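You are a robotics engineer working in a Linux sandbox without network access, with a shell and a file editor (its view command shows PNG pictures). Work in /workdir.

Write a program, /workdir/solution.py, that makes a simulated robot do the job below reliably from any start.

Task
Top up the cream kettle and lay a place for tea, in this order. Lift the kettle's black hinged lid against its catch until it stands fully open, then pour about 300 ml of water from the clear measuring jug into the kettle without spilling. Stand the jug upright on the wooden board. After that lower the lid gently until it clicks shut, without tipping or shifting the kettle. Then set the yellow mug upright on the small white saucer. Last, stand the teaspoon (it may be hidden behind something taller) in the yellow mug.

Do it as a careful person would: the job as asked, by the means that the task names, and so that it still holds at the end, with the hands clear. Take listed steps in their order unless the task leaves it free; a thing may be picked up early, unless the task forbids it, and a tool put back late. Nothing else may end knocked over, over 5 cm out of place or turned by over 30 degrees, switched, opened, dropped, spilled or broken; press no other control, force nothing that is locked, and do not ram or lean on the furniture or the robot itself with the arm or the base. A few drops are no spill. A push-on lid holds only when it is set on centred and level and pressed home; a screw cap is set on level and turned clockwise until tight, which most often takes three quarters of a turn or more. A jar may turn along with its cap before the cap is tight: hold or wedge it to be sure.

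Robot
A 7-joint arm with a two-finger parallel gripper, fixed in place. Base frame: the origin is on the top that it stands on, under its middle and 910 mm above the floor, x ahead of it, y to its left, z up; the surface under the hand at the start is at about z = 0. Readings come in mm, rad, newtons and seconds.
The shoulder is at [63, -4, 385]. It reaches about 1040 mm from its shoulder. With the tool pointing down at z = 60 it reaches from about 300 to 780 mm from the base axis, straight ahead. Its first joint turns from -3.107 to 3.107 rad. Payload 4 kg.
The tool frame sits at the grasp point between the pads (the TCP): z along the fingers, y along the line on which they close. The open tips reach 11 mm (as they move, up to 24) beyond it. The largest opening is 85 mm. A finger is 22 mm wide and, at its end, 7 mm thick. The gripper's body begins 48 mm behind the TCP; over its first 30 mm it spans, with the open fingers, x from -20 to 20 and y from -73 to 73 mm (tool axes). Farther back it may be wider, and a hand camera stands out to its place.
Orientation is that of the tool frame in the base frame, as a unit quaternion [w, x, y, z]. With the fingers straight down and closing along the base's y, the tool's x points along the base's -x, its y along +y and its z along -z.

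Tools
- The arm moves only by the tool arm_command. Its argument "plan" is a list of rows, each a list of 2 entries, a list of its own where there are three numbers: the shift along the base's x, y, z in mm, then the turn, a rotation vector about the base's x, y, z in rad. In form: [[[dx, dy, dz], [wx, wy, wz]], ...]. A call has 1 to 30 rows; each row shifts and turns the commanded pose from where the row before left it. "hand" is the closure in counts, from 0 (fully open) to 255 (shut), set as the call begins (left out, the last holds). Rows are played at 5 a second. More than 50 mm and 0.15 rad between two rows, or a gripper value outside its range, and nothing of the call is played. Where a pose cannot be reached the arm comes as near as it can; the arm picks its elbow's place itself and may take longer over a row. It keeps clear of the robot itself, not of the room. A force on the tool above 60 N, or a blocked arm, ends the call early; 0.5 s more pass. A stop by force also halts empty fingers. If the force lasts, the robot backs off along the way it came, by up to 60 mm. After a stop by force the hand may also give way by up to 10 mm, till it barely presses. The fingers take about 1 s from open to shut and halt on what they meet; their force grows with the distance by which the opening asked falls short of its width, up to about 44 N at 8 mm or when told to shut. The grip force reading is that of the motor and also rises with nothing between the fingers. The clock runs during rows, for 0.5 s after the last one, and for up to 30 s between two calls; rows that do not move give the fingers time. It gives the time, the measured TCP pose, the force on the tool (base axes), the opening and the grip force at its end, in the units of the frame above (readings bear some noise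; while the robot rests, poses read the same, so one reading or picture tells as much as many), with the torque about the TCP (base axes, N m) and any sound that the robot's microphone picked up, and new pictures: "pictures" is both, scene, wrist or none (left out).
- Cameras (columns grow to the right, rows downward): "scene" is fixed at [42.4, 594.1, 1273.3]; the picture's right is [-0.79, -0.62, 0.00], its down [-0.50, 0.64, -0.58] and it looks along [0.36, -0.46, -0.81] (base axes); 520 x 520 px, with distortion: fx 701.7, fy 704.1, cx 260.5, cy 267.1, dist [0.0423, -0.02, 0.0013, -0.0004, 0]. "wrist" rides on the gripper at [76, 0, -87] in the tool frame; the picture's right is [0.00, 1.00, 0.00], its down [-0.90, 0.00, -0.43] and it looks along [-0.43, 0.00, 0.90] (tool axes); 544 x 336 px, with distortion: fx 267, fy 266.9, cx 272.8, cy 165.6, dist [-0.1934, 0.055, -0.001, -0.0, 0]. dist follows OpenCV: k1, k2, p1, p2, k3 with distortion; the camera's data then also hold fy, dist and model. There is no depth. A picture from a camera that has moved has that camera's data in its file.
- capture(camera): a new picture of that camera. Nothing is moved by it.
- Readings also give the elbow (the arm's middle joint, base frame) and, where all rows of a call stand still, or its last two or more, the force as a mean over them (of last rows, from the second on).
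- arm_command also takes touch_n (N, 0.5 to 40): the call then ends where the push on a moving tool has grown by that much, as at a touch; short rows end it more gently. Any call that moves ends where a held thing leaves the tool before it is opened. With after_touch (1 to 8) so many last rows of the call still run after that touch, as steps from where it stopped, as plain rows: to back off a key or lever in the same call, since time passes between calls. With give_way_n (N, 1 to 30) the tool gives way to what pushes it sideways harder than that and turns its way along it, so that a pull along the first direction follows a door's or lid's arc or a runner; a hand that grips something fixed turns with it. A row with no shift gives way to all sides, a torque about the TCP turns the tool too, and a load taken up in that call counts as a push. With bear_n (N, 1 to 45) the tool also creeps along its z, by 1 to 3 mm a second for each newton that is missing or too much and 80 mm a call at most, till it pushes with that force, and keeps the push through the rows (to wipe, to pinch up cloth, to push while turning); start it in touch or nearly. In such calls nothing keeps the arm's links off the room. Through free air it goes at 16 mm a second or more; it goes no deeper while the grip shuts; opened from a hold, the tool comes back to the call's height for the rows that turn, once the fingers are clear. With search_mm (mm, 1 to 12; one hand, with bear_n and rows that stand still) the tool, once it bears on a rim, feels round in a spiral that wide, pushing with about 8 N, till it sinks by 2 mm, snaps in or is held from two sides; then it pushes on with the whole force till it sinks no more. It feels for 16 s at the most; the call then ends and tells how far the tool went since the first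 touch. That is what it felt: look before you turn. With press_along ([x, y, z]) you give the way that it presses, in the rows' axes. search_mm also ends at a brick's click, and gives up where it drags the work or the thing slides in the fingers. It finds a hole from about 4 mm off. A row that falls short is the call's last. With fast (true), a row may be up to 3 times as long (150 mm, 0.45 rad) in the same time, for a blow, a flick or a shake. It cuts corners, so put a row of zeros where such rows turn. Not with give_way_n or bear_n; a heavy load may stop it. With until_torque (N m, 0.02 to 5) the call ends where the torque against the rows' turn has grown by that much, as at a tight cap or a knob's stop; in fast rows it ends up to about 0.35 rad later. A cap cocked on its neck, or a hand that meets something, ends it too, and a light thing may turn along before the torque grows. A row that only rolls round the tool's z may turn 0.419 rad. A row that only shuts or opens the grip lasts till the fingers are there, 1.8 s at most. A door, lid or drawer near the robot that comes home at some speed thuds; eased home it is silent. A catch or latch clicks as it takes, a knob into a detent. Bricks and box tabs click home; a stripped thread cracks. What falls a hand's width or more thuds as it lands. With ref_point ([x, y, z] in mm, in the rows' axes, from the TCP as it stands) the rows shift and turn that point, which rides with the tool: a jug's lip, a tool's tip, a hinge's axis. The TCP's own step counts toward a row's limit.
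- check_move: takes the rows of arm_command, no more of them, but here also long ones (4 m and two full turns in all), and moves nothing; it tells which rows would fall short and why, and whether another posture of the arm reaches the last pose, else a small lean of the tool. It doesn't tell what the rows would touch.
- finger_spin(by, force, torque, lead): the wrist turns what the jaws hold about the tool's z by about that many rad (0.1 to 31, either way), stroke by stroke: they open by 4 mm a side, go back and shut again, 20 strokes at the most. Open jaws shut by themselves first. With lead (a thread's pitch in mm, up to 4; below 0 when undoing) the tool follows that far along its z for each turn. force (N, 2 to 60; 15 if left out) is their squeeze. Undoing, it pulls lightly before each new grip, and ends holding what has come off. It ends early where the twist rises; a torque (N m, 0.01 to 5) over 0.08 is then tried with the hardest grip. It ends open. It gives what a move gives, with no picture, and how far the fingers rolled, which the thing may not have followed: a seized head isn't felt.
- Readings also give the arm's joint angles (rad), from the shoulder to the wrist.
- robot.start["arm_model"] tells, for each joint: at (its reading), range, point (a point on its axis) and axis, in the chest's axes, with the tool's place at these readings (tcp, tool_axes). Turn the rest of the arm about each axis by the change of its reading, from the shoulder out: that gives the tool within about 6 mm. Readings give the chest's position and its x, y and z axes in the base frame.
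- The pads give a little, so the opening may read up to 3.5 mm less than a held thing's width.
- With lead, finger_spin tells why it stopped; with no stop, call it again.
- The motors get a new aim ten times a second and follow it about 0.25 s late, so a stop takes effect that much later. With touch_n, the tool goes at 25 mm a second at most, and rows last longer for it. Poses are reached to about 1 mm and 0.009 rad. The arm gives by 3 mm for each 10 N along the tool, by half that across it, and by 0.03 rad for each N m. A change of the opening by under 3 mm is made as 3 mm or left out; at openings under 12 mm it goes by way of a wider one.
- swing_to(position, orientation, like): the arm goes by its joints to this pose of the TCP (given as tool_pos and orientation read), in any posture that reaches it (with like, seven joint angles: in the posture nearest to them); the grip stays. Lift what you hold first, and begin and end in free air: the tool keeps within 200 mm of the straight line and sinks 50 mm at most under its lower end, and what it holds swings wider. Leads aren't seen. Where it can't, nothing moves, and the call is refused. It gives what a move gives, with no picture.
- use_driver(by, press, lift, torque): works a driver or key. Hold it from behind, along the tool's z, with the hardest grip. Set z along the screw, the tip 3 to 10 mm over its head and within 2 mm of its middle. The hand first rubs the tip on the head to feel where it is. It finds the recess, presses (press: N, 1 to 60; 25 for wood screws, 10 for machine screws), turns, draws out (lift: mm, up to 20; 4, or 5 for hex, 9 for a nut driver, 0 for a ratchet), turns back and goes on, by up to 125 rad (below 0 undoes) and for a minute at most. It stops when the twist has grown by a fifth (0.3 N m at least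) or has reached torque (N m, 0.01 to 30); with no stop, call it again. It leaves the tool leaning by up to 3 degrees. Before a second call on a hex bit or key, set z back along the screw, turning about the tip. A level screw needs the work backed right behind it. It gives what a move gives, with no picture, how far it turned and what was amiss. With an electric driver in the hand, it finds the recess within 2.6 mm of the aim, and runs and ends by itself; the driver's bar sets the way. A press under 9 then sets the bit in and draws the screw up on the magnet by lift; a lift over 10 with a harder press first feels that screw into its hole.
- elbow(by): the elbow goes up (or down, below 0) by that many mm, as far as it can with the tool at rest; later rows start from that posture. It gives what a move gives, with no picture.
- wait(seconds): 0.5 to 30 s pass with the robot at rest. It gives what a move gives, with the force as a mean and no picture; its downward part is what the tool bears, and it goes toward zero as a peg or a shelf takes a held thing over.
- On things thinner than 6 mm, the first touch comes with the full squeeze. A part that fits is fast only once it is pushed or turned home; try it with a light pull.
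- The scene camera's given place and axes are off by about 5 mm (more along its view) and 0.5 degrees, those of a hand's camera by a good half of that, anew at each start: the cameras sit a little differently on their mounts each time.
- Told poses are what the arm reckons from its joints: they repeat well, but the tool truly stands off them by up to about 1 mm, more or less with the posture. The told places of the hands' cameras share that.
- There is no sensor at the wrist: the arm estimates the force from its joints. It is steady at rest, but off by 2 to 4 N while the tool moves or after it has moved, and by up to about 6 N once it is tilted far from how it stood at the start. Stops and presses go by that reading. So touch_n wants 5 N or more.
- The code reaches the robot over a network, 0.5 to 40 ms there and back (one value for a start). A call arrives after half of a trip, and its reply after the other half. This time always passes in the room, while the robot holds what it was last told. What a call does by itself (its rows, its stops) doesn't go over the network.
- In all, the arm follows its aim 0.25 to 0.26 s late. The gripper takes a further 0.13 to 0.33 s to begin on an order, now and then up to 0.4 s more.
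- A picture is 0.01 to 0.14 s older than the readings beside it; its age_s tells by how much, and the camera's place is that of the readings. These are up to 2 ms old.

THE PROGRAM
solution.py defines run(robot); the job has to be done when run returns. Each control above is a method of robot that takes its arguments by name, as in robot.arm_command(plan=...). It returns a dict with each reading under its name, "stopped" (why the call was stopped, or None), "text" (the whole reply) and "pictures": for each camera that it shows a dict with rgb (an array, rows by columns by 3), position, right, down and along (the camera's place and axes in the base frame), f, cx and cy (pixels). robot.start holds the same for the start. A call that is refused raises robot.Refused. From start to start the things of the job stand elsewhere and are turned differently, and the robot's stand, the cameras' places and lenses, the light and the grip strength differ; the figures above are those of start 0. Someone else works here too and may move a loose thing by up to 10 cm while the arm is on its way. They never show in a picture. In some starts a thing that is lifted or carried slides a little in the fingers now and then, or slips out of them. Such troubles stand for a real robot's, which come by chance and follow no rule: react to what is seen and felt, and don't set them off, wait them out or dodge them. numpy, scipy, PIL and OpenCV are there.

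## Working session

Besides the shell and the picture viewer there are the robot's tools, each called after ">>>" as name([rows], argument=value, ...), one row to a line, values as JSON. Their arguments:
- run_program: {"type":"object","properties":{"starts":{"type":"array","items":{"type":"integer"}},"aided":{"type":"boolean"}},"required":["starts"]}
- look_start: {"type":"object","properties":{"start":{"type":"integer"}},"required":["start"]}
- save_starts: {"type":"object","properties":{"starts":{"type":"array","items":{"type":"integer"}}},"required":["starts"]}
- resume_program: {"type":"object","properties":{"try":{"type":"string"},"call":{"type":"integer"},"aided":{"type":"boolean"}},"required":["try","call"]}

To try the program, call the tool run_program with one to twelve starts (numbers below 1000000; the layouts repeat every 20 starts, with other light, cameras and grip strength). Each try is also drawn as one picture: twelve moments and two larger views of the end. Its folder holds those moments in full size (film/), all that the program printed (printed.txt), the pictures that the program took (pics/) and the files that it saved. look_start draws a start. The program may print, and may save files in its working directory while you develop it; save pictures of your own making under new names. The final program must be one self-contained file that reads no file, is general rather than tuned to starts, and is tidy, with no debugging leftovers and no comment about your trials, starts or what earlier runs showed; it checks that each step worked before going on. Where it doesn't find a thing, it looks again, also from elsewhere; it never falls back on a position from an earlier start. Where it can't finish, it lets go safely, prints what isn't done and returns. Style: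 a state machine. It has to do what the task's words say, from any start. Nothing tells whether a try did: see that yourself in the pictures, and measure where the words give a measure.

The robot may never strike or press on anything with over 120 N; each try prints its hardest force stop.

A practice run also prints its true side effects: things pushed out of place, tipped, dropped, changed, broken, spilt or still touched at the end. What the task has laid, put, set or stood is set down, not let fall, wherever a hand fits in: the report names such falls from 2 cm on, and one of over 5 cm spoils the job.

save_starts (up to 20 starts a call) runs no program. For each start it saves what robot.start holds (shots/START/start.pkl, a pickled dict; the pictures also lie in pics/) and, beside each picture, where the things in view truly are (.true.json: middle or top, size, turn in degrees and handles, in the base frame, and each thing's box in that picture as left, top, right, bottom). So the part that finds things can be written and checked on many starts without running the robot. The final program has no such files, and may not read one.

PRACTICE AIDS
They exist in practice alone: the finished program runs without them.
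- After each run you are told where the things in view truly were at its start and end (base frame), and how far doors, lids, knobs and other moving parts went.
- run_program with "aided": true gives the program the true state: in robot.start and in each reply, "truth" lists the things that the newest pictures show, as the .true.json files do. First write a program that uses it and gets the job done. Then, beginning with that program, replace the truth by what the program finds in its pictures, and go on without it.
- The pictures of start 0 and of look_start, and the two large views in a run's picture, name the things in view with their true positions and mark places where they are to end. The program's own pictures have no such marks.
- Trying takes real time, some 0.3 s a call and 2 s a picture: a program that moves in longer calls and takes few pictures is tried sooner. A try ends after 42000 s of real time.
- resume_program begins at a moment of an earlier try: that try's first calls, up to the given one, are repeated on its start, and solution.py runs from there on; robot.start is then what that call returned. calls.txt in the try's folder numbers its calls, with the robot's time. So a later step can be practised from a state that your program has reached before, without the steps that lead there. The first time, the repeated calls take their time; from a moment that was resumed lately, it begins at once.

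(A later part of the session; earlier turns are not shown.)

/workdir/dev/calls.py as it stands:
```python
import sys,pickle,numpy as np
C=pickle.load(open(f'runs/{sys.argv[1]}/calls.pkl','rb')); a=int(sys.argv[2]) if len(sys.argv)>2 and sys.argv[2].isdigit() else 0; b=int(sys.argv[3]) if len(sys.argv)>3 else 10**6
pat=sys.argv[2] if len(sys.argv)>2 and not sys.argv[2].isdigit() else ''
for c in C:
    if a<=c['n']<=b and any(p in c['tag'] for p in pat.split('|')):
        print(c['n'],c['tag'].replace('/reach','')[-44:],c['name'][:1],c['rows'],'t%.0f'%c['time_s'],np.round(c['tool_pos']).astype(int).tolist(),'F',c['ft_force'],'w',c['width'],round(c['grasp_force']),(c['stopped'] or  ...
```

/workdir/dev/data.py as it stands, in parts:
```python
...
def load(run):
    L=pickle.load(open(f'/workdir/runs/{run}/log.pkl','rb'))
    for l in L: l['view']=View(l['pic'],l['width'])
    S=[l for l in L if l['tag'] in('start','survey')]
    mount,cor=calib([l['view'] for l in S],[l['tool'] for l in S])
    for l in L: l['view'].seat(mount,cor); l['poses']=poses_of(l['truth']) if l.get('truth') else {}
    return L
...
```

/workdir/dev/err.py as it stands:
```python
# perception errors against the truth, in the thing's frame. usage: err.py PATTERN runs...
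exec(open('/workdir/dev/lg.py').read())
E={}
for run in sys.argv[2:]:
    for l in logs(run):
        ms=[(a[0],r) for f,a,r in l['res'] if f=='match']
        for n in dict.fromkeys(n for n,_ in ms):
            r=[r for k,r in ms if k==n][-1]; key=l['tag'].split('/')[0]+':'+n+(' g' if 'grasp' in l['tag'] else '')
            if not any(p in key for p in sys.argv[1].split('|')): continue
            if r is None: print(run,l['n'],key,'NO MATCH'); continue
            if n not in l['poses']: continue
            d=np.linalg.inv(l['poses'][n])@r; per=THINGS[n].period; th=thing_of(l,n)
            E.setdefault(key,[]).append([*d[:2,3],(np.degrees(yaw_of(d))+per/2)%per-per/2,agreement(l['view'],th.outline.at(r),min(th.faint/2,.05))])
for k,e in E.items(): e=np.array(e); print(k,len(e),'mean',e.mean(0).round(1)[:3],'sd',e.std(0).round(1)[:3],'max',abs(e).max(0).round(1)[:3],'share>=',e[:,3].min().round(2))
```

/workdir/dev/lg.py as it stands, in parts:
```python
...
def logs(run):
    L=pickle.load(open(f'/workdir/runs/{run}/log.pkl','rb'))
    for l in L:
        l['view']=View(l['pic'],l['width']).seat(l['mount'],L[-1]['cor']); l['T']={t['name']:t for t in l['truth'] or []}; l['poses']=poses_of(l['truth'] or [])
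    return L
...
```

>>> run_program(starts=[12,0], aided=true)

```text
start 12: the program ran to its end; ended at 518 s after 256 calls; force stops 0; side effects: none; picture: runs/015_start12/film.png
truly, at the start (base frame, mm): kettle lid middle [664.0, 28.0, 199.0], turned to -0.0 degrees (shut 0.0, open 82.0); measuring jug middle [417.0, 141.0, 73.0], turned -14.0 degrees; kettle middle [664.0, 0.0, 98.0], turned -89.0 degrees; board top [430.0, -80.0, 14.0], turned 0.0 degrees; mug middle [676.0, -242.0, 48.0], turned 170.0 degrees; saucer top [850.0, -180.0, 6.0], turned 0.0 degrees; teaspoon middle [752.0, 319.0, 7.0], turned -150.0 degrees
truly, at the end (base frame, mm): kettle lid middle [664.0, 28.0, 199.0], turned to -0.0 degrees (shut 0.0, open 82.0); measuring jug middle [445.0, -74.0, 87.0], turned 32.0 degrees; kettle middle [664.0, 0.0, 98.0], turned -89.0 degrees; mug middle [835.0, -177.0, 54.0], turned 167.0 degrees; saucer top [850.0, -180.0, 6.0], turned 0.0 degrees; teaspoon middle [868.0, -179.0, 74.0], turned -166.0 degrees; mug yellow top [852.0, -182.0, 13.0], turned 167.0 degrees; saucer middle [850.0, -180.0, 10.0], turned 0.0 degrees; cereal bowl middle [850.0, -360.0, 34.0], turned 0.0 degrees; kettle base middle [912.0, 20.0, 12.0], turned 0.0 degrees; kettle switch middle [568.0, -26.0, 22.0], turned to 0.0 degrees (shut 0.0, open 14.0); ramekin middle [665.0, -430.0, 23.0], turned 0.0 degrees; dish rack middle [1200.0, -260.0, 63.0], turned 0.0 degrees
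truly, parts that move: kettle lid turns from 0 (shut) to 82 (open) degrees: -0 at the start, -0 to 82 on the way, -0 at the end; kettle switch turns from 0 (shut) to 14 (open) degrees: -0 at the start, -0 to -0 on the way, 0 at the end; tap lever turns from 0 (shut) to 40 (open) degrees: 0 at the start, 0 to 0 on the way, 0 at the end; tap temperature dial turns from 0 (shut) to 60 (open) degrees: 0 at the start, 0 to 0 on the way, 0 at the end
shut_lid: the kettle is no longer where it was
done 6 t 518.5 ml [381, 130, 130, 102] lid [78.3, 1.2]

start 0: the program ran to its end; ended at 613 s after 281 calls; force stops 1, the hardest at 60 N; side effects: none; picture: runs/015_start0/film.png
truly, at the start (base frame, mm): kettle lid middle [609.0, -27.0, 199.0], turned to -0.0 degrees (shut 0.0, open 82.0); measuring jug middle [374.0, 135.0, 73.0], turned 56.0 degrees; kettle middle [610.0, 1.0, 98.0], turned 90.0 degrees; board top [380.0, -130.0, 14.0], turned 0.0 degrees; mug middle [602.0, -219.0, 48.0], turned 145.0 degrees; saucer top [827.0, -240.0, 6.0], turned -84.0 degrees; teaspoon middle [579.0, 261.0, 7.0], turned -135.0 degrees; dish soap cap middle [193.0, -274.0, 183.0], turned -110.0 degrees
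truly, at the end (base frame, mm): kettle lid middle [611.0, -29.0, 199.0], turned to -0.0 degrees (shut 0.0, open 82.0); measuring jug middle [395.0, -131.0, 87.0], turned 0.0 degrees; kettle middle [611.0, -1.0, 98.0], turned 91.0 degrees; mug middle [833.0, -225.0, 54.0], turned 73.0 degrees; saucer top [827.0, -240.0, 6.0], turned -84.0 degrees; teaspoon middle [843.0, -240.0, 74.0], turned -167.0 degrees; mug yellow top [828.0, -242.0, 13.0], turned 73.0 degrees; saucer middle [827.0, -240.0, 10.0], turned -84.0 degrees; cereal bowl middle [800.0, -410.0, 34.0], turned 0.0 degrees; kettle base middle [862.0, -30.0, 12.0], turned 0.0 degrees; kettle switch middle [707.0, 25.0, 22.0], turned to 0.0 degrees (shut 0.0, open 14.0); ramekin middle [615.0, -480.0, 23.0], turned 0.0 degrees; dish rack middle [1150.0, -310.0, 63.0], turned 0.0 degrees; kettle base cord middle [906.0, 146.0, 6.0]
truly, parts that move: kettle lid turns from 0 (shut) to 82 (open) degrees: -0 at the start, -0 to 82 on the way, -0 at the end; kettle switch turns from 0 (shut) to 14 (open) degrees: -0 at the start, -0 to -0 on the way, 0 at the end; tap temperature dial turns from 0 (shut) to 60 (open) degrees: 0 at the start, 0 to 0 on the way, 0 at the end; tap lever turns from 0 (shut) to 40 (open) degrees: 0 at the start, 0 to 0 on the way, 0 at the end
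take_jug: the arm was stopped: stopped in row 8: the force on the tool passed its limit at 60 N (the readings are from after the stop); the commanded pose is now the measured one
take_mug: the mug is no longer where it was
done 6 t 612.7 ml [397, 394, 400, 134, 134, 116] lid [81.0, 1.8]
```

```bash
cd /workdir; python3 - <<'E'
import pickle
C=pickle.load(open('/workdir/runs/015_start0/calls.pkl','rb'))
n=[c['n'] for c in C if c['stopped'] and '60 N' in c['stopped']][0]
import os; os.system(f'python3 dev/calls.py 015_start0 {n-16} {n+6} | cut -c1-170')
for c in C:
    if n-4<=c['n']<=n: print(c['joint angles'])
E
cat > dev/pour.py <<'E'
exec(open('/workdir/dev/lg.py').read())
for run in sys.argv[1:]:
    out=[]
    for l in logs(run):
        for f,a,r in l['res']:
            if f=='grip_on' and 'tip' in l['tag']:
                J=l['view'].tool@np.linalg.inv(r); t=np.degrees(np.arccos(J[2,2]))
                if t>60: out.append((l['n'],round(float(t),1),l['T'].get('measuring jug',{}).get('tilt'),'roll',round(float(np.degrees(J[2,1])),1)))
            if f=='water_ml': out.append(round(r))
    print(run,out)
E
python3 dev/pour.py 015_start0 015_start12; python3 dev/err.py '' 015_start0 015_start12
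```

```text
54 take_jug/turn_round:jug/grasp:jug/open_to a 3 t94 [419, 200, 216] F [-1.3, -1.4, -0.8] w 44.8 0  
55 take_jug/turn_round:jug/grasp:jug a 9 t99 [420, 199, 114] F [-0.8, -0.2, 0.8] w 44.8 0  
56 take_jug/turn_round:jug/grasp:jug/open_to a 3 t101 [421, 200, 114] F [-0.7, 1.1, 0.7] w 22.0 43  
57 take_jug/turn_round:jug a 22 t106 [461, 114, 115] F [-1.3, -0.8, -0.8] w 22.0 45  
58 take_jug/turn_round:jug/release/open_to a 3 t108 [461, 114, 115] F [-1.4, 0.2, -0.7] w 44.5 0  
59 take_jug/turn_round:jug/release a 9 t110 [461, 114, 215] F [-0.5, -1.0, -2.0] w 44.5 0  
60 take_jug/turn_round:jug/release/open_to a 3 t112 [461, 114, 215] F [-0.5, -1.0, -2.0] w 85.1 0  
62 take_jug/locate:kettle/look/view_from/travel a 18 t116 [579, -39, 416] F [-0.4, 0.2, -1.2] w 85.1 0  
65 take_jug/locate:jug/look/view_from/travel a 28 t123 [364, 40, 252] F [0.3, -0.7, 1.2] w 85.1 0  
67 take_jug/lift:jug/grasp:jug/travel a 8 t127 [392, 18, 421] F [-0.5, -0.8, -1.9] w 85.1 0  
68 take_jug/lift:jug/grasp:jug/travel/swing s 0 t137 [533, -39, 421] F [-0.4, -1.1, -0.5] w 85.1 0  
69 take_jug/lift:jug/grasp:jug/travel a 8 t139 [487, -4, 177] F [-0.3, -0.8, 0.0] w 85.1 0 stopped in row 8: the force on the tool passed its limit at 60 N (the  ['stops 
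70 recover/release/open_to a 3 t140 [486, -4, 178] F [0.0, -0.7, -0.2] w 85.1 0  ['stops so far: 1, the hardest at 60 N']
72 take_jug/locate:kettle/look/view_from/travel a 15 t144 [593, -66, 417] F [-0.9, -1.3, -1.2] w 85.1 0  ['stops so far: 1, the hardest at 60 N']
75 take_jug/locate:jug/look/view_from/travel a 15 t148 [360, 9, 231] F [0.0, -1.0, 0.8] w 85.1 0  ['stops so far: 1, the hardest at 60 N']
[-0.672, 0.464, -0.143, 2.244, -0.808, 0.942, 2.606]
[-0.367, -0.237, 0.087, 2.244, -0.737, 0.878, 2.515]
[-0.644, 0.346, -0.056, 1.752, 2.225, -1.229, -0.253]
[-0.641, 0.979, -0.045, 1.763, 2.21, -1.232, -0.237]
015_start0 [397, 394, 400, (96, 70.0, 71, 'roll', 0.6), (99, 73.2, 74, 'roll', 0.8), 134, 134, (142, 62.7, 64, 'roll', 0.8), (144, 71.4, 72, 'roll', 0.1), (147, 74.8, 75, 'roll', 0.3), 116]
015_start12 [381, (71, 71.3, 72, 'roll', -0.8), (74, 74.2, 74, 'roll', -1.3), 130, 130, (119, 61.4, 63, 'roll', 1.0), (121, 73.0, 75, 'roll', -0.1), (124, 76.2, 78, 'roll', -0.4), 102]
015_start0 201 take_mug:mug g NO MATCH
015_start0 263 stand_spoon:mug NO MATCH
015_start0 266 stand_spoon:mug NO MATCH
015_start0 269 stand_spoon:mug NO MATCH
015_start12 154 shut_lid:kettle g NO MATCH
015_start12 238 stand_spoon:mug NO MATCH
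015_start12 241 stand_spoon:mug NO MATCH
015_start12 244 stand_spoon:mug NO MATCH
take_stock:board:board 2 mean [ 1.2 -2.   0.1] sd [0.3 0.4 0. ] max [1.4 2.4 0.1] share>= 0.98
take_stock:jug:jug 2 mean [-0.3 -0.5 -0. ] sd [0.7 0.6 0.1] max [1.  1.1 0.2] share>= 0.96
open_lid:kettle 2 mean [ 0.4 -0.3  0.3] sd [1.5 0.2 0.1] max [1.8 0.5 0.4] share>= 0.93
open_lid:kettle g 2 mean [ 0.8 -0.3 -0.2] sd [1.7 0.  0.1] max [2.5 0.4 0.2] share>= 0.94
take_jug:kettle 6 mean [ 1.5 -0.1  0. ] sd [2.2 0.3 0.2] max [4.7 0.5 0.3] share>= 0.65
take_jug:jug 6 mean [-0.3 -0.7  0.3] sd [0.4 0.5 0.5] max [0.9 1.3 1.1] share>= 0.85
take_jug:jug g 5 mean [ 0.1 -0.5 -0.4] sd [0.4 0.7 0.6] max [0.8 1.1 1. ] share>= 0.72
pour:kettle 4 mean [ 0.4 -0.8  0.8] sd [1.5 0.7 1.1] max [2.8 1.7 2.5] share>= 0.68
check_jug:jug 4 mean [-0.6 -0.1  0.8] sd [0.4 0.1 0.5] max [0.9 0.2 1.5] share>= 0.93
check_jug:board 4 mean [-0.3 -1.7  0.1] sd [0.3 0.4 0. ] max [0.5 2.1 0.1] share>= 0.77
shut_lid:kettle 3 mean [2.7 0.3 0.1] sd [2.1 0.6 0.3] max [4.8 1.1 0.5] share>= 0.71
shut_lid:kettle g 2 mean [ 2.  -0.9  0.2] sd [1.3 0.5 0.2] max [3.4 1.5 0.4] share>= 0.62
take_mug:saucer 3 mean [ 1.  -0.5  0.2] sd [0.3 0.9 0.1] max [1.2 1.8 0.2] share>= 1.0
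take_mug:mug 3 mean [ 0.3  0.6 -0.1] sd [0.3 0.6 0.1] max [0.6 1.4 0.1] share>= 0.99
take_mug:mug g 2 mean [ 0.2  0.4 -1.3] sd [0.4 0.5 0.5] max [0.6 0.9 1.8] share>= 0.94
set_mug:saucer 2 mean [1.5 0.4 0.2] sd [0.6 1.8 0. ] max [2.1 2.2 0.2] share>= 0.91
check_mug:mug 2 mean [ 0.6  1.  -0.2] sd [0.4 1.2 0.2] max [1.  2.2 0.4] share>= 0.98
check_mug:saucer 2 mean [ 0.6 -1.   0.3] sd [0.2 1.  0. ] max [0.8 2.  0.3] share>= 0.92
take_spoon:spoon 4 mean [0.8 0.9 0.5] sd [0.8 1.  0.5] max [1.6 2.3 1.2] share>= 0.85
take_spoon:spoon g 4 mean [-0.8  0.4  0.4] sd [1.4 1.  1. ] max [2.8 1.6 2. ] share>= 0.75
check_spoon:mug 2 mean [ 0.6  0.6 -0.1] sd [0.6 1.  0.2] max [1.1 1.6 0.3] share>= 0.98
stand_jug:board 2 mean [-2.9  3.8 -0. ] sd [0.6 0.4 0. ] max [3.5 4.2 0.1] share>= 0.67
```

View /workdir/runs/015_start0/film.png

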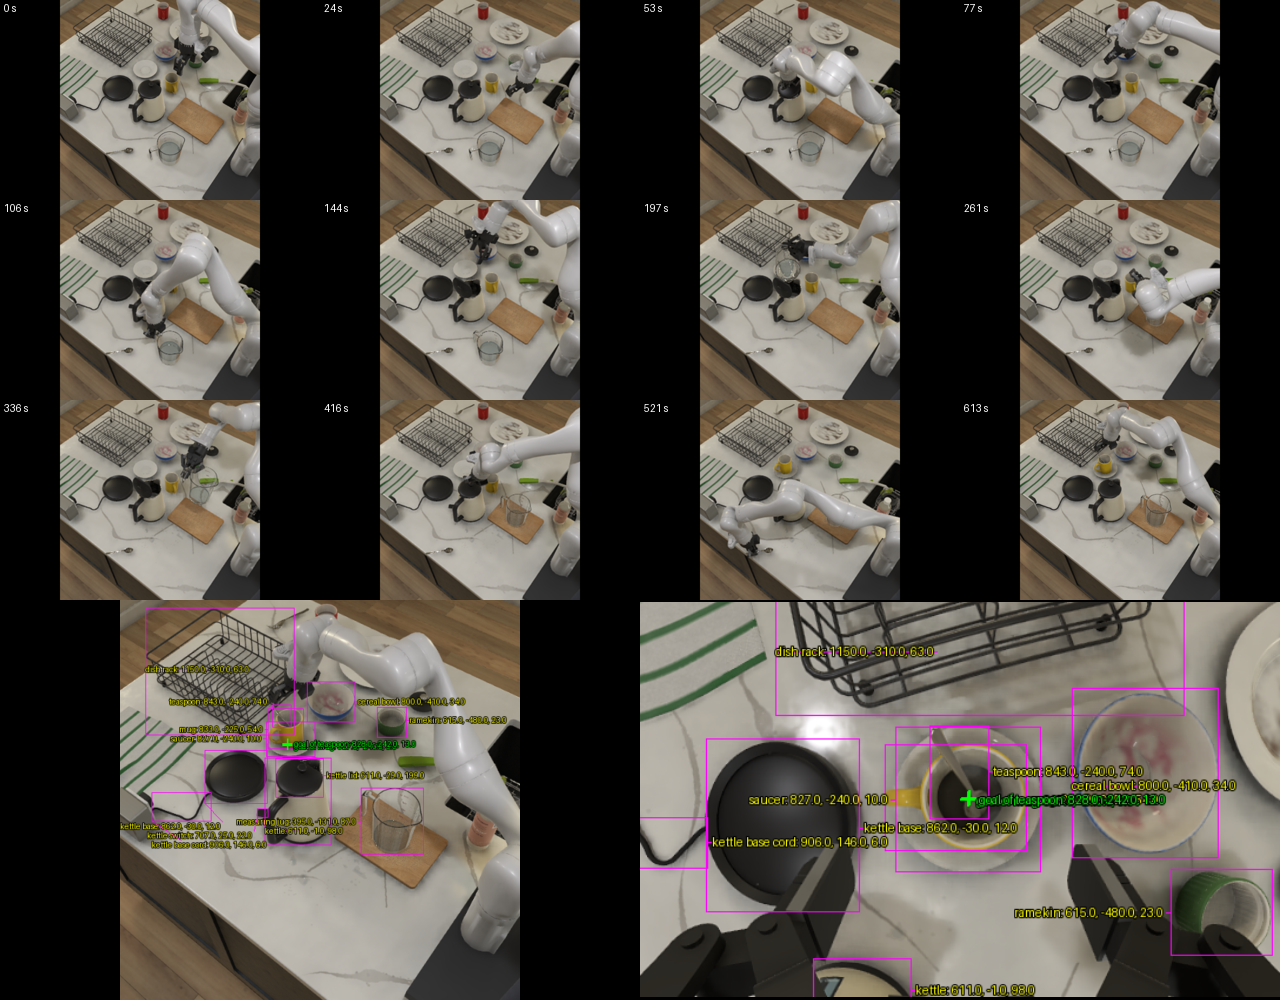

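```bash
cd /workdir && ls && wc -l src/*.py
```

```text
dev
pics
runs
shots
solution.py
src
start0
view
  126 src/10_head.py
  145 src/20_arm.py
  183 src/30_motion.py
  184 src/35_sight.py
   87 src/36_shapes.py
  180 src/40_eyes.py
  106 src/50_moves.py
  322 src/60_job.py
 1333 total
```

```bash
cd /workdir && cat src/10_head.py src/20_arm.py src/30_motion.py
```

```text
"""Top up the kettle and lay a place for tea.

A state machine takes the steps in order. Each step looks for its things, plans a grip that
the arm can carry through, acts, and checks the outcome before the next step begins.
Lengths are in mm and angles in rad. A pose is a 4 x 4 matrix in the base frame. A thing's own
frame stands on the counter under its body's axis, with x toward its handle (the spoon: its bowl).
"""
import copy
import itertools
from collections import Counter
from dataclasses import dataclass

import cv2
import numpy as np
from scipy import ndimage, optimize
from scipy.spatial.transform import Rotation

X, Y, Z = np.eye(3)
deg = np.radians

LID_PIVOT = np.array([62.0, 0, 199])
LID_OPEN = deg(82)
KNOB = np.array([-13.0, 0, 222])
KNOB_WIDTH = 24
JUG_LIP = np.array([-72.0, 0, 144])
JUG_WEIR_X = -61.5  # where the water stands at the rim as the flow dies away
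JUG_MARKS = [1, 19, 36, 52, 67, 81.7, 95.5, 108.5, 121.3]  # heights of 0, 125, 250 ... ml
BOARD_Z = 14
MUG_WIDTH = 78
MUG_FLOOR_Z = 7
SPOON_TIP = np.array([69.0, 0, 7])
SPOON_WIDTH = 6
SAUCER_Z = 6
POUR_ML = 300


class Trouble(Exception):
    """A step did not go as planned."""


class NoWay(Trouble):
    """The arm has no way to do what is asked."""


# ---------------------------------------------------------------- poses

def unit(v):
    return v / np.linalg.norm(v, axis=-1, keepdims=True)


def shift(v):
    pose = np.eye(4)
    pose[:3, 3] = v
    return pose


def turn(axis, angle, about=np.zeros(3)):
    pose = np.eye(4)
    pose[:3, :3] = cv2.Rodrigues(np.asarray(axis, float) * angle)[0]
    pose[:3, 3] = about - pose[:3, :3] @ about
    return pose


def stand(x, y, yaw=0.0, z=0.0):
    return shift([x, y, z]) @ turn(Z, yaw)


HALF_TURN = turn(Z, np.pi)


def apply(pose, points):
    return np.asarray(points) @ pose[:3, :3].T + pose[:3, 3]


def yaw_of(pose):
    return np.arctan2(pose[1, 0], pose[0, 0])


def wrap(angle):
    return (angle + np.pi) % (2 * np.pi) - np.pi


def rotation_between(a, b):
    """The rotation vector, in base axes, that turns pose a into pose b."""
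    return Rotation.from_matrix(b[..., :3, :3] @ np.swapaxes(a[..., :3, :3], -1, -2)).as_rotvec()


def gap(a, b):
    return np.linalg.norm(a[:3, 3] - b[:3, 3])


def between(a, b, count):
    """So many poses on the straight way from a to b, the last of them b."""
    t = np.arange(1, count + 1)[:, None] / count
    poses = np.tile(a, (count, 1, 1))
    poses[:, :3, :3] = Rotation.from_rotvec(t * rotation_between(a, b)).as_matrix() @ a[:3, :3]
    poses[:, :3, 3] += t * (b[:3, 3] - a[:3, 3])
    return list(poses)


def pinch(point, bearing, lean, flip, reach):
    """The tool's pose for a level pinch at point, which lies reach along the fingers from the TCP.

    The wrist leans from the vertical toward bearing; flip puts the camera under it, not over it.
    """
    over = np.diag([-1.0, 1, -1, 1]) @ turn(Z, np.pi * flip)
    return shift(point) @ turn(Z, bearing) @ turn(Y, lean) @ over @ shift([0, 0, -reach])


def backed(pose, distance):
    return pose @ shift([0, 0, -distance])


def raised(pose, height):
    return shift([0, 0, height]) @ pose


def tip_reach(width):
    """How far the fingertips stand out beyond the TCP at this opening."""
    return np.sqrt(57 ** 2 - (width / 2 - 5.4) ** 2) - 32.5


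def closure(width):
    return int(np.clip(round(np.interp(width, [0, 18.4, 52.4, 85], [255, 200, 100, 0])), 0, 255))


# ---------------------------------------------------------------- the arm

# Balls (x, y, z, radius) in the tool frame that cover the hand, and its open fingers.
HAND_BALLS = np.array([[0, 0, -75, 38], [0, 0, -120, 45], [0, 48, -62, 26], [0, -48, -62, 26],
                       [88, 0, -102, 28], [-48, 0, -120, 28], [58, 0, -172, 42]], float)
OPEN_HAND = np.r_[HAND_BALLS, [[0, 47, -2, 15], [0, -47, -2, 15], [0, 55, -30, 20], [0, -55, -30, 20]]]
SHOULDER, WRIST_BEND, WRIST_ROLLS = np.eye(7)[1], np.eye(7)[5], np.eye(7)[4] + np.eye(7)[6]
WRIST_LENGTH = 310
LINK_RADIUS = 50
JOINT_MARGIN = 0.06
CLUTTER = (0, 0, 5000, 195)
ROBOT_STAND = [(-60, 180, 35, 1200), (0, 130, 130, 110), (0, -20, 130, 110)]


def room(centres, radii, posts):
    """The least distance of each set of balls from upright posts. A post is (x, y, radius, height)."""
    least = np.full(centres.shape[:-2], np.inf)
    for x, y, radius, height in posts:
        aside = np.maximum(np.hypot(centres[..., 0] - x, centres[..., 1] - y) - radius, 0)
        least = np.minimum(least, (np.hypot(aside, np.maximum(centres[..., 2] - height, 0)) - radii).min(-1))
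    return least


def bent_alike(a, b):
    """Whether the wrist is bent the same way in two postures."""
    return (a @ WRIST_BEND) * (b @ WRIST_BEND) > 0


class Arm:
    """The arm's kinematics, for many postures at once."""

    def __init__(self, start):
        model = start["arm_model"]
        axes, origin = np.array(start["chest axes"]).T, np.array(start["chest position"])
        self.home = np.array(model["at"])
        self.low, self.high = np.array(model["range"]).T
        self.points = np.array(model["point"]) @ axes.T + origin
        self.axes = unit(np.array(model["axis"])) @ axes.T
        self.cross = np.array([np.cross(np.eye(3), axis) for axis in self.axes])
        self.tool = shift(axes @ model["tcp"] + origin)
        self.tool[:3, :3] = Rotation.from_matrix(axes @ np.array(model["tool_axes"]).T).as_matrix()
        self.foot = self.points[0, :2]

    def bearing(self, point):
        """The direction in which a point lies from the arm's foot."""
        return np.arctan2(point[..., 1] - self.foot[1], point[..., 0] - self.foot[0])

    def forward(self, q):
        """Tool poses, joint places and joint axes for the postures q (n x 7)."""
        rotation, offset = np.tile(np.eye(3), (len(q), 1, 1)), np.zeros((len(q), 3))
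        places, axes = np.empty((2, len(q), 7, 3))
        for i, cross in enumerate(self.cross):
            places[:, i] = rotation @ self.points[i] + offset
            axes[:, i] = rotation @ self.axes[i]
            angle = (q[:, i] - self.home[i])[:, None, None]
            rotation = rotation @ (np.eye(3) + np.sin(angle) * cross + (1 - np.cos(angle)) * (cross @ cross))
            offset = places[:, i] - rotation @ self.points[i]
        moved = np.tile(np.eye(4), (len(q), 1, 1))
        moved[:, :3, :3], moved[:, :3, 3] = rotation, offset
        return moved @ self.tool, places, axes

    def settle(self, q, goals, rounds, elbow_up=0.0, slack=0.0):
        """Move the postures toward the goal poses; gives them and what is left of the way."""
        for _ in range(rounds):
            poses, places, axes = self.forward(q)
            error = np.c_[(goals - poses)[:, :3, 3] / 300, rotation_between(poses, goals)]
            columns = np.concatenate([np.cross(axes, poses[:, None, :3, 3] - places) / 300, axes], 2)
            jacobian = columns.transpose(0, 2, 1)
            wish = np.zeros_like(q)
            wish[:, 2] = -elbow_up * q[:, 2]
            rest = error[..., None] - jacobian @ wish[..., None]
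            step = wish + (columns @ np.linalg.solve(jacobian @ columns + 1e-3 * np.eye(6), rest))[..., 0]
            step *= np.minimum(1, 0.5 / (np.abs(step).max(1, keepdims=True) + 1e-9))
            q = np.clip(q + step, self.low - slack, self.high + slack)
        return q, 300 * np.linalg.norm(error, axis=1)

    def postures(self, goals):
        """Elbow-up postures for the goal poses, with the wrist bent either way, and the goal that each is for."""
        q = np.tile([0, 0.6, 0, 1.3, 0, 1.0, 0], (len(goals), 1))
        q[:, 0] = self.bearing(goals[:, :3, 3] - WRIST_LENGTH * goals[:, :3, 2])
        q, _ = self.settle(q, goals, 24, elbow_up=0.4, slack=10 * WRIST_ROLLS)
        owner = np.tile(np.arange(len(goals)), 2)
        q, error = self.settle(wrap(np.r_[q, q * (1 - 2 * WRIST_BEND) + np.pi * WRIST_ROLLS]), goals[owner], 4)
        keep = (error < 1) & (self.margin(q) > JOINT_MARGIN)
        return q[keep], owner[keep]

    def margin(self, q):
        """How far the joints are from their limits, and the wrist from lying straight."""
        return np.minimum(np.minimum(q - self.low, self.high - q).min(-1), np.abs(q @ WRIST_BEND) - 0.08)

    def clearance(self, q, posts, balls):
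        """The least distance of the arm and the tool's balls from the posts and from the robot itself."""
        poses, places, _ = self.forward(q)
        t = np.linspace(0, 1, 6)[:, None]
        links = [places[:, None, a] * (1 - t) + places[:, None, b] * t for a, b in ((2, 3), (3, 5), (5, 6))]
        tool = balls[:, :3] @ poses[:, :3, :3].transpose(0, 2, 1) + poses[:, None, :3, 3]
        centres = np.concatenate(links + [tool], 1)
        radii = np.r_[np.full(18, LINK_RADIUS), balls[:, 3]]
        least = room(centres, radii, posts + ROBOT_STAND)
        own = np.hypot(*(centres[:, 12:, :2] - self.foot).T).T - radii[12:] - LINK_RADIUS
        return np.minimum(least, np.where(centres[:, 12:, 2] < 500, own, np.inf).min(1))

    def rate(self, q, paths, posts, balls):
        """Follow each path (n x k poses) from its posture; gives how well each goes (-inf: not at all)."""
        alive = np.arange(len(q))
        margin, clearance, effort = np.full(len(q), np.inf), np.full(len(q), np.inf), np.zeros(len(q))
        least_margin = np.minimum(JOINT_MARGIN, self.margin(q) - 0.01)
        q = q.copy()
        for k in range(paths.shape[1]):
            moved, error = self.settle(q[alive], paths[alive, k], 4)
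            step = np.abs(moved - q[alive]).max(1)
            smooth = (step < 1.2) & bent_alike(moved, q[alive]) & (np.abs(moved[:, 2]) < 1.3)
            effort[alive] += step
            q[alive] = moved
            margin[alive] = np.minimum(margin[alive], self.margin(moved))
            clearance[alive] = np.minimum(clearance[alive], self.clearance(moved, posts, balls))
            alive = alive[smooth & (error < 3) & (margin > least_margin)[alive] & (clearance[alive] > 3)]
            if not len(alive):
                break
        score = np.full(len(q), -np.inf)
        awkward = np.maximum(np.abs(q[:, 2]) - 0.7, 0)
        score[alive] = (6 * np.minimum(margin, 0.35) + np.minimum(clearance, 40) / 20 - 0.1 * effort - awkward)[alive]
        return score, q

    def ranked(self, options, posts, balls=HAND_BALLS, start=None):
        """The options that the arm can carry out, best first, each with the posture to begin in.

        An option is a dict with a path (all of one length) and perhaps a cost.
        """
        if not options:
            return []
        paths = np.array([option["path"] for option in options])
        if start is None:
            q, owner = self.postures(paths[:, 0])
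        else:
            q, owner = np.tile(start, (len(paths), 1)), np.arange(len(paths))
        if not len(q):
            return []
        score, last = self.rate(q, paths[owner], posts, balls)
        score -= np.array([option.get("cost", 0) for option in options])[owner]
        return [dict(options[owner[i]], posture=q[i], last=last[i], score=score[i], posts=posts, balls=balls)
                for i in np.argsort(-score) if np.isfinite(score[i])]



# ---------------------------------------------------------------- moving

FREE_PACE = (45.0, 0.14)
CARRY_PACE = (22.0, 0.08)
NEAR_PACE = (12.0, 0.05)
FINE_PACE = (4.0, 0.04)
TOUCH_PACE = (1.2, 0.015)
POUR_PACE = (3.0, 0.008)
STILL = [[0, 0, 0], [0, 0, 0]]


class Motion:
    """Drives the robot and keeps its latest readings."""

    def __init__(self, robot):
        self.robot = robot
        self.arm = Arm(robot.start)
        self.reading = robot.start
        self.load = None

    @property
    def pose(self):
        pose = shift(self.reading["tool_pos"])
        pose[:3, :3] = Rotation.from_quat(np.roll(self.reading["orientation"], -1)).as_matrix()
        return pose

    @property
    def joints(self):
        return np.array(self.reading["joint angles"])

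    @property
    def width(self):
        return self.reading["width"]

    @property
    def force(self):
        return np.array(self.reading["ft_force"])

    @property
    def balls(self):
        """Balls that cover the hand, with its open fingers or with what they hold."""
        return OPEN_HAND if self.load is None else np.r_[HAND_BALLS, self.load]

    def command(self, rows, **options):
        self.reading = self.robot.arm_command(plan=rows, pictures="none", **options)
        return self.reading["stopped"] or ("out of reach" if "out of reach" in self.reading["text"] else None)

    def rest(self, seconds=0.5):
        self.reading = self.robot.wait(seconds=seconds)

    def rows(self, path, pace):
        poses = [self.pose]
        for goal in path:
            steps = max(gap(poses[-1], goal) / pace[0], np.linalg.norm(rotation_between(poses[-1], goal)) / pace[1])
            poses += between(poses[-1], goal, max(1, int(np.ceil(steps))))
        return [[(b - a)[:3, 3].tolist(), rotation_between(a, b).tolist()] for a, b in zip(poses, poses[1:])]

    def passable(self, path):
        """Whether the robot itself finds the poses in reach, one after the other."""
        try:
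            return "fall short" not in self.robot.check_move(plan=self.rows(path, (np.inf, np.inf)))["text"]
        except self.robot.Refused:
            return False

    def glide(self, path, pace, **options):
        """Go through the poses; gives why the arm was stopped on the way, or None."""
        rows = self.rows(path, pace)
        for first in range(0, len(rows), 30):
            stopped = self.command(rows[first:first + 30], **options)
            if stopped:
                return stopped
        return None

    def go(self, path, pace, **options):
        stopped = self.glide(path, pace, **options)
        if stopped:
            raise Trouble(f"the arm was stopped: {stopped}")
        if gap(self.pose, path[-1]) > 8 or np.linalg.norm(rotation_between(self.pose, path[-1])) > 0.08:
            raise Trouble("the arm fell short of its goal")

    def open_to(self, width):
        self.command([STILL] * 3, hand=closure(width))

    def swing(self, posture):
        pose = self.arm.forward(posture[None])[0][0]
        orientation = np.roll(Rotation.from_matrix(pose[:3, :3]).as_quat(), 1)
        try:
            self.reading = self.robot.swing_to(position=pose[:3, 3].tolist(), orientation=orientation.tolist(),
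                                               like=posture.tolist())
        except self.robot.Refused as refusal:
            raise NoWay(f"the arm found no way: {refusal}") from None

    def route(self, posture, posts):
        """Poses on a way by the joints that passes over the posts, drawn back at the shoulder if need be."""
        start, balls = self.joints, self.balls
        ends = self.arm.clearance(np.array([start, posture]), posts, balls)
        routes = []
        for first, second in itertools.product((0, 0.15, 0.3, 0.5), repeat=2):
            corners = [start, start - first * SHOULDER, posture - second * SHOULDER, posture]
            steps = [np.linspace(a, b, 2 + int(np.abs(b - a).max() / 0.1))[1:]
                     for a, b in zip(corners, corners[1:]) if np.abs(b - a).max() > 0]
            q = np.concatenate(steps or [posture[None]])
            t = np.arange(1, len(q) + 1)
            wanted = np.minimum(50, np.minimum(ends[0] - 2 + 6 * t, ends[1] - 2 + 6 * (len(q) - t)))
            lack = max(0, (wanted - self.arm.clearance(q, posts, balls)).max())
            routes.append((lack + first + second, q))
        return list(self.arm.forward(min(routes, key=lambda route: route[0])[1])[0])

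    def aloft(self, posture):
        """The posture drawn back at the shoulder till the hand is high above all things."""
        q = posture - np.arange(0, 1, 0.05)[:, None] * SHOULDER
        return q[np.argmax(np.minimum(self.arm.forward(q)[0][:, 2, 3], 420))]

    def goes_well(self, option, posture):
        """Whether the option's path goes about as well from this posture as from the one planned."""
        scores, _ = self.arm.rate(np.array([posture, option["posture"]]), np.array([option["path"]] * 2),
                                  option["posts"], option["balls"])
        return scores[0] > scores[1] - 0.8 and ("uses" not in option or np.abs(posture - option["posture"]).max() < 1)

    def handiest(self, options):
        """The ranked options, with those moved forward that begin in a posture like the present one."""
        return sorted(options, key=lambda option: 0.3 * np.abs(option["posture"] - self.joints).max()
                      - bent_alike(option["posture"], self.joints) - option["score"])

    def reach(self, options, posts, onward=()):
        """Take the hand over the posts to where the best of the ranked options begins; gives that option.

        What the hand holds has to be able to go on from there to an option of each onward stage.
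        """
        if not options:
            raise NoWay("it is out of the arm's reach")
        options, posts = self.handiest(options), posts + [CLUTTER]
        return self.travel(options[0], posts) if self.load is None else self.carry([options, *onward], posts)

    def travel(self, option, posts):
        """Go there by rows if the arm then stands well for the option, else swing it round high up."""
        route = self.route(option["posture"], posts)
        way = self.arm.ranked([dict(path=route)], [], start=self.joints)
        if not (way and self.goes_well(option, way[0]["last"]) and self.passable(route[::1 + len(route) // 30])):
            self.glide(self.route(self.aloft(self.joints), posts), FREE_PACE)
            self.swing(self.aloft(option["posture"]))
            route = self.route(option["posture"], posts)
        self.go(route[:-1] + [option["path"][0]], FREE_PACE)
        return option

    def sweep(self, start, goal, more_turn, lift, spread):
        """Poses on a way round the arm's foot to the goal, which turns the tool about the vertical first of all."""
        t = np.linspace(0, 1, 17)[1:]
        wrists = np.array([pose[:3, 3] - WRIST_LENGTH * pose[:3, 2] for pose in (start, goal)])
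        radii, bearings = np.hypot(*(wrists[:, :2] - self.arm.foot).T), self.arm.bearing(wrists)
        radius, bearing, height = (np.interp(t, [0, 1], ends) for ends in (radii, bearings, wrists[:, 2]))
        radius, height = radius + spread * np.sin(np.pi * t), height + lift * np.sin(np.pi * t)
        yaw = yaw_of(goal @ np.linalg.inv(start)) + more_turn
        poses = np.array([turn(Z, share * yaw) @ pose
                          for share, pose in zip(t, between(start, turn(Z, -yaw) @ goal, len(t)))])
        poses[:, :3, 3] = WRIST_LENGTH * poses[:, :3, 2] + np.c_[
            self.arm.foot + radius[:, None] * np.c_[np.cos(bearing), np.sin(bearing)], height]
        return list(poses)

    def ways_to_carry(self, posture, stages, posts, balls):
        """Sweeps from a posture to options of the first stage, from which the later stages can be got to as well."""
        start = self.arm.forward(posture[None])[0][0]
        shapes = list(itertools.product((0, 2 * np.pi, -2 * np.pi), (0, 60, 130, 220), (0, -70, 70, 150)))
        for option in [option for option in stages[0] if bent_alike(option["posture"], posture)][:10]:
            sweeps = self.arm.ranked([dict(path=self.sweep(start, option["path"][0], *shape), option=option,
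                                           cost=(shape[1] + abs(shape[2])) / 80) for shape in shapes], posts, balls, posture)
            if not sweeps:
                continue
            scores, _ = self.arm.rate(np.array([sweep["last"] for sweep in sweeps]), np.array([option["path"]] * len(sweeps)),
                                      option["posts"], option["balls"])
            way = sweeps[np.argmax(scores + [sweep["score"] for sweep in sweeps])]
            if np.isfinite(scores).any() and (not stages[1:] or any(self.ways_to_carry(way["last"], stages[1:], posts, balls))):
                yield way

    def carry(self, stages, posts):
        """Carry what is held, without tilting it on the way, to where an option of the first stage begins."""
        for way in self.ways_to_carry(self.joints, stages, posts, self.balls):
            if self.passable([*way["path"], *way["option"]["path"][1:]]):
                self.go(way["path"], CARRY_PACE)
                return way["option"]
        raise NoWay("no way to carry it was found")
```

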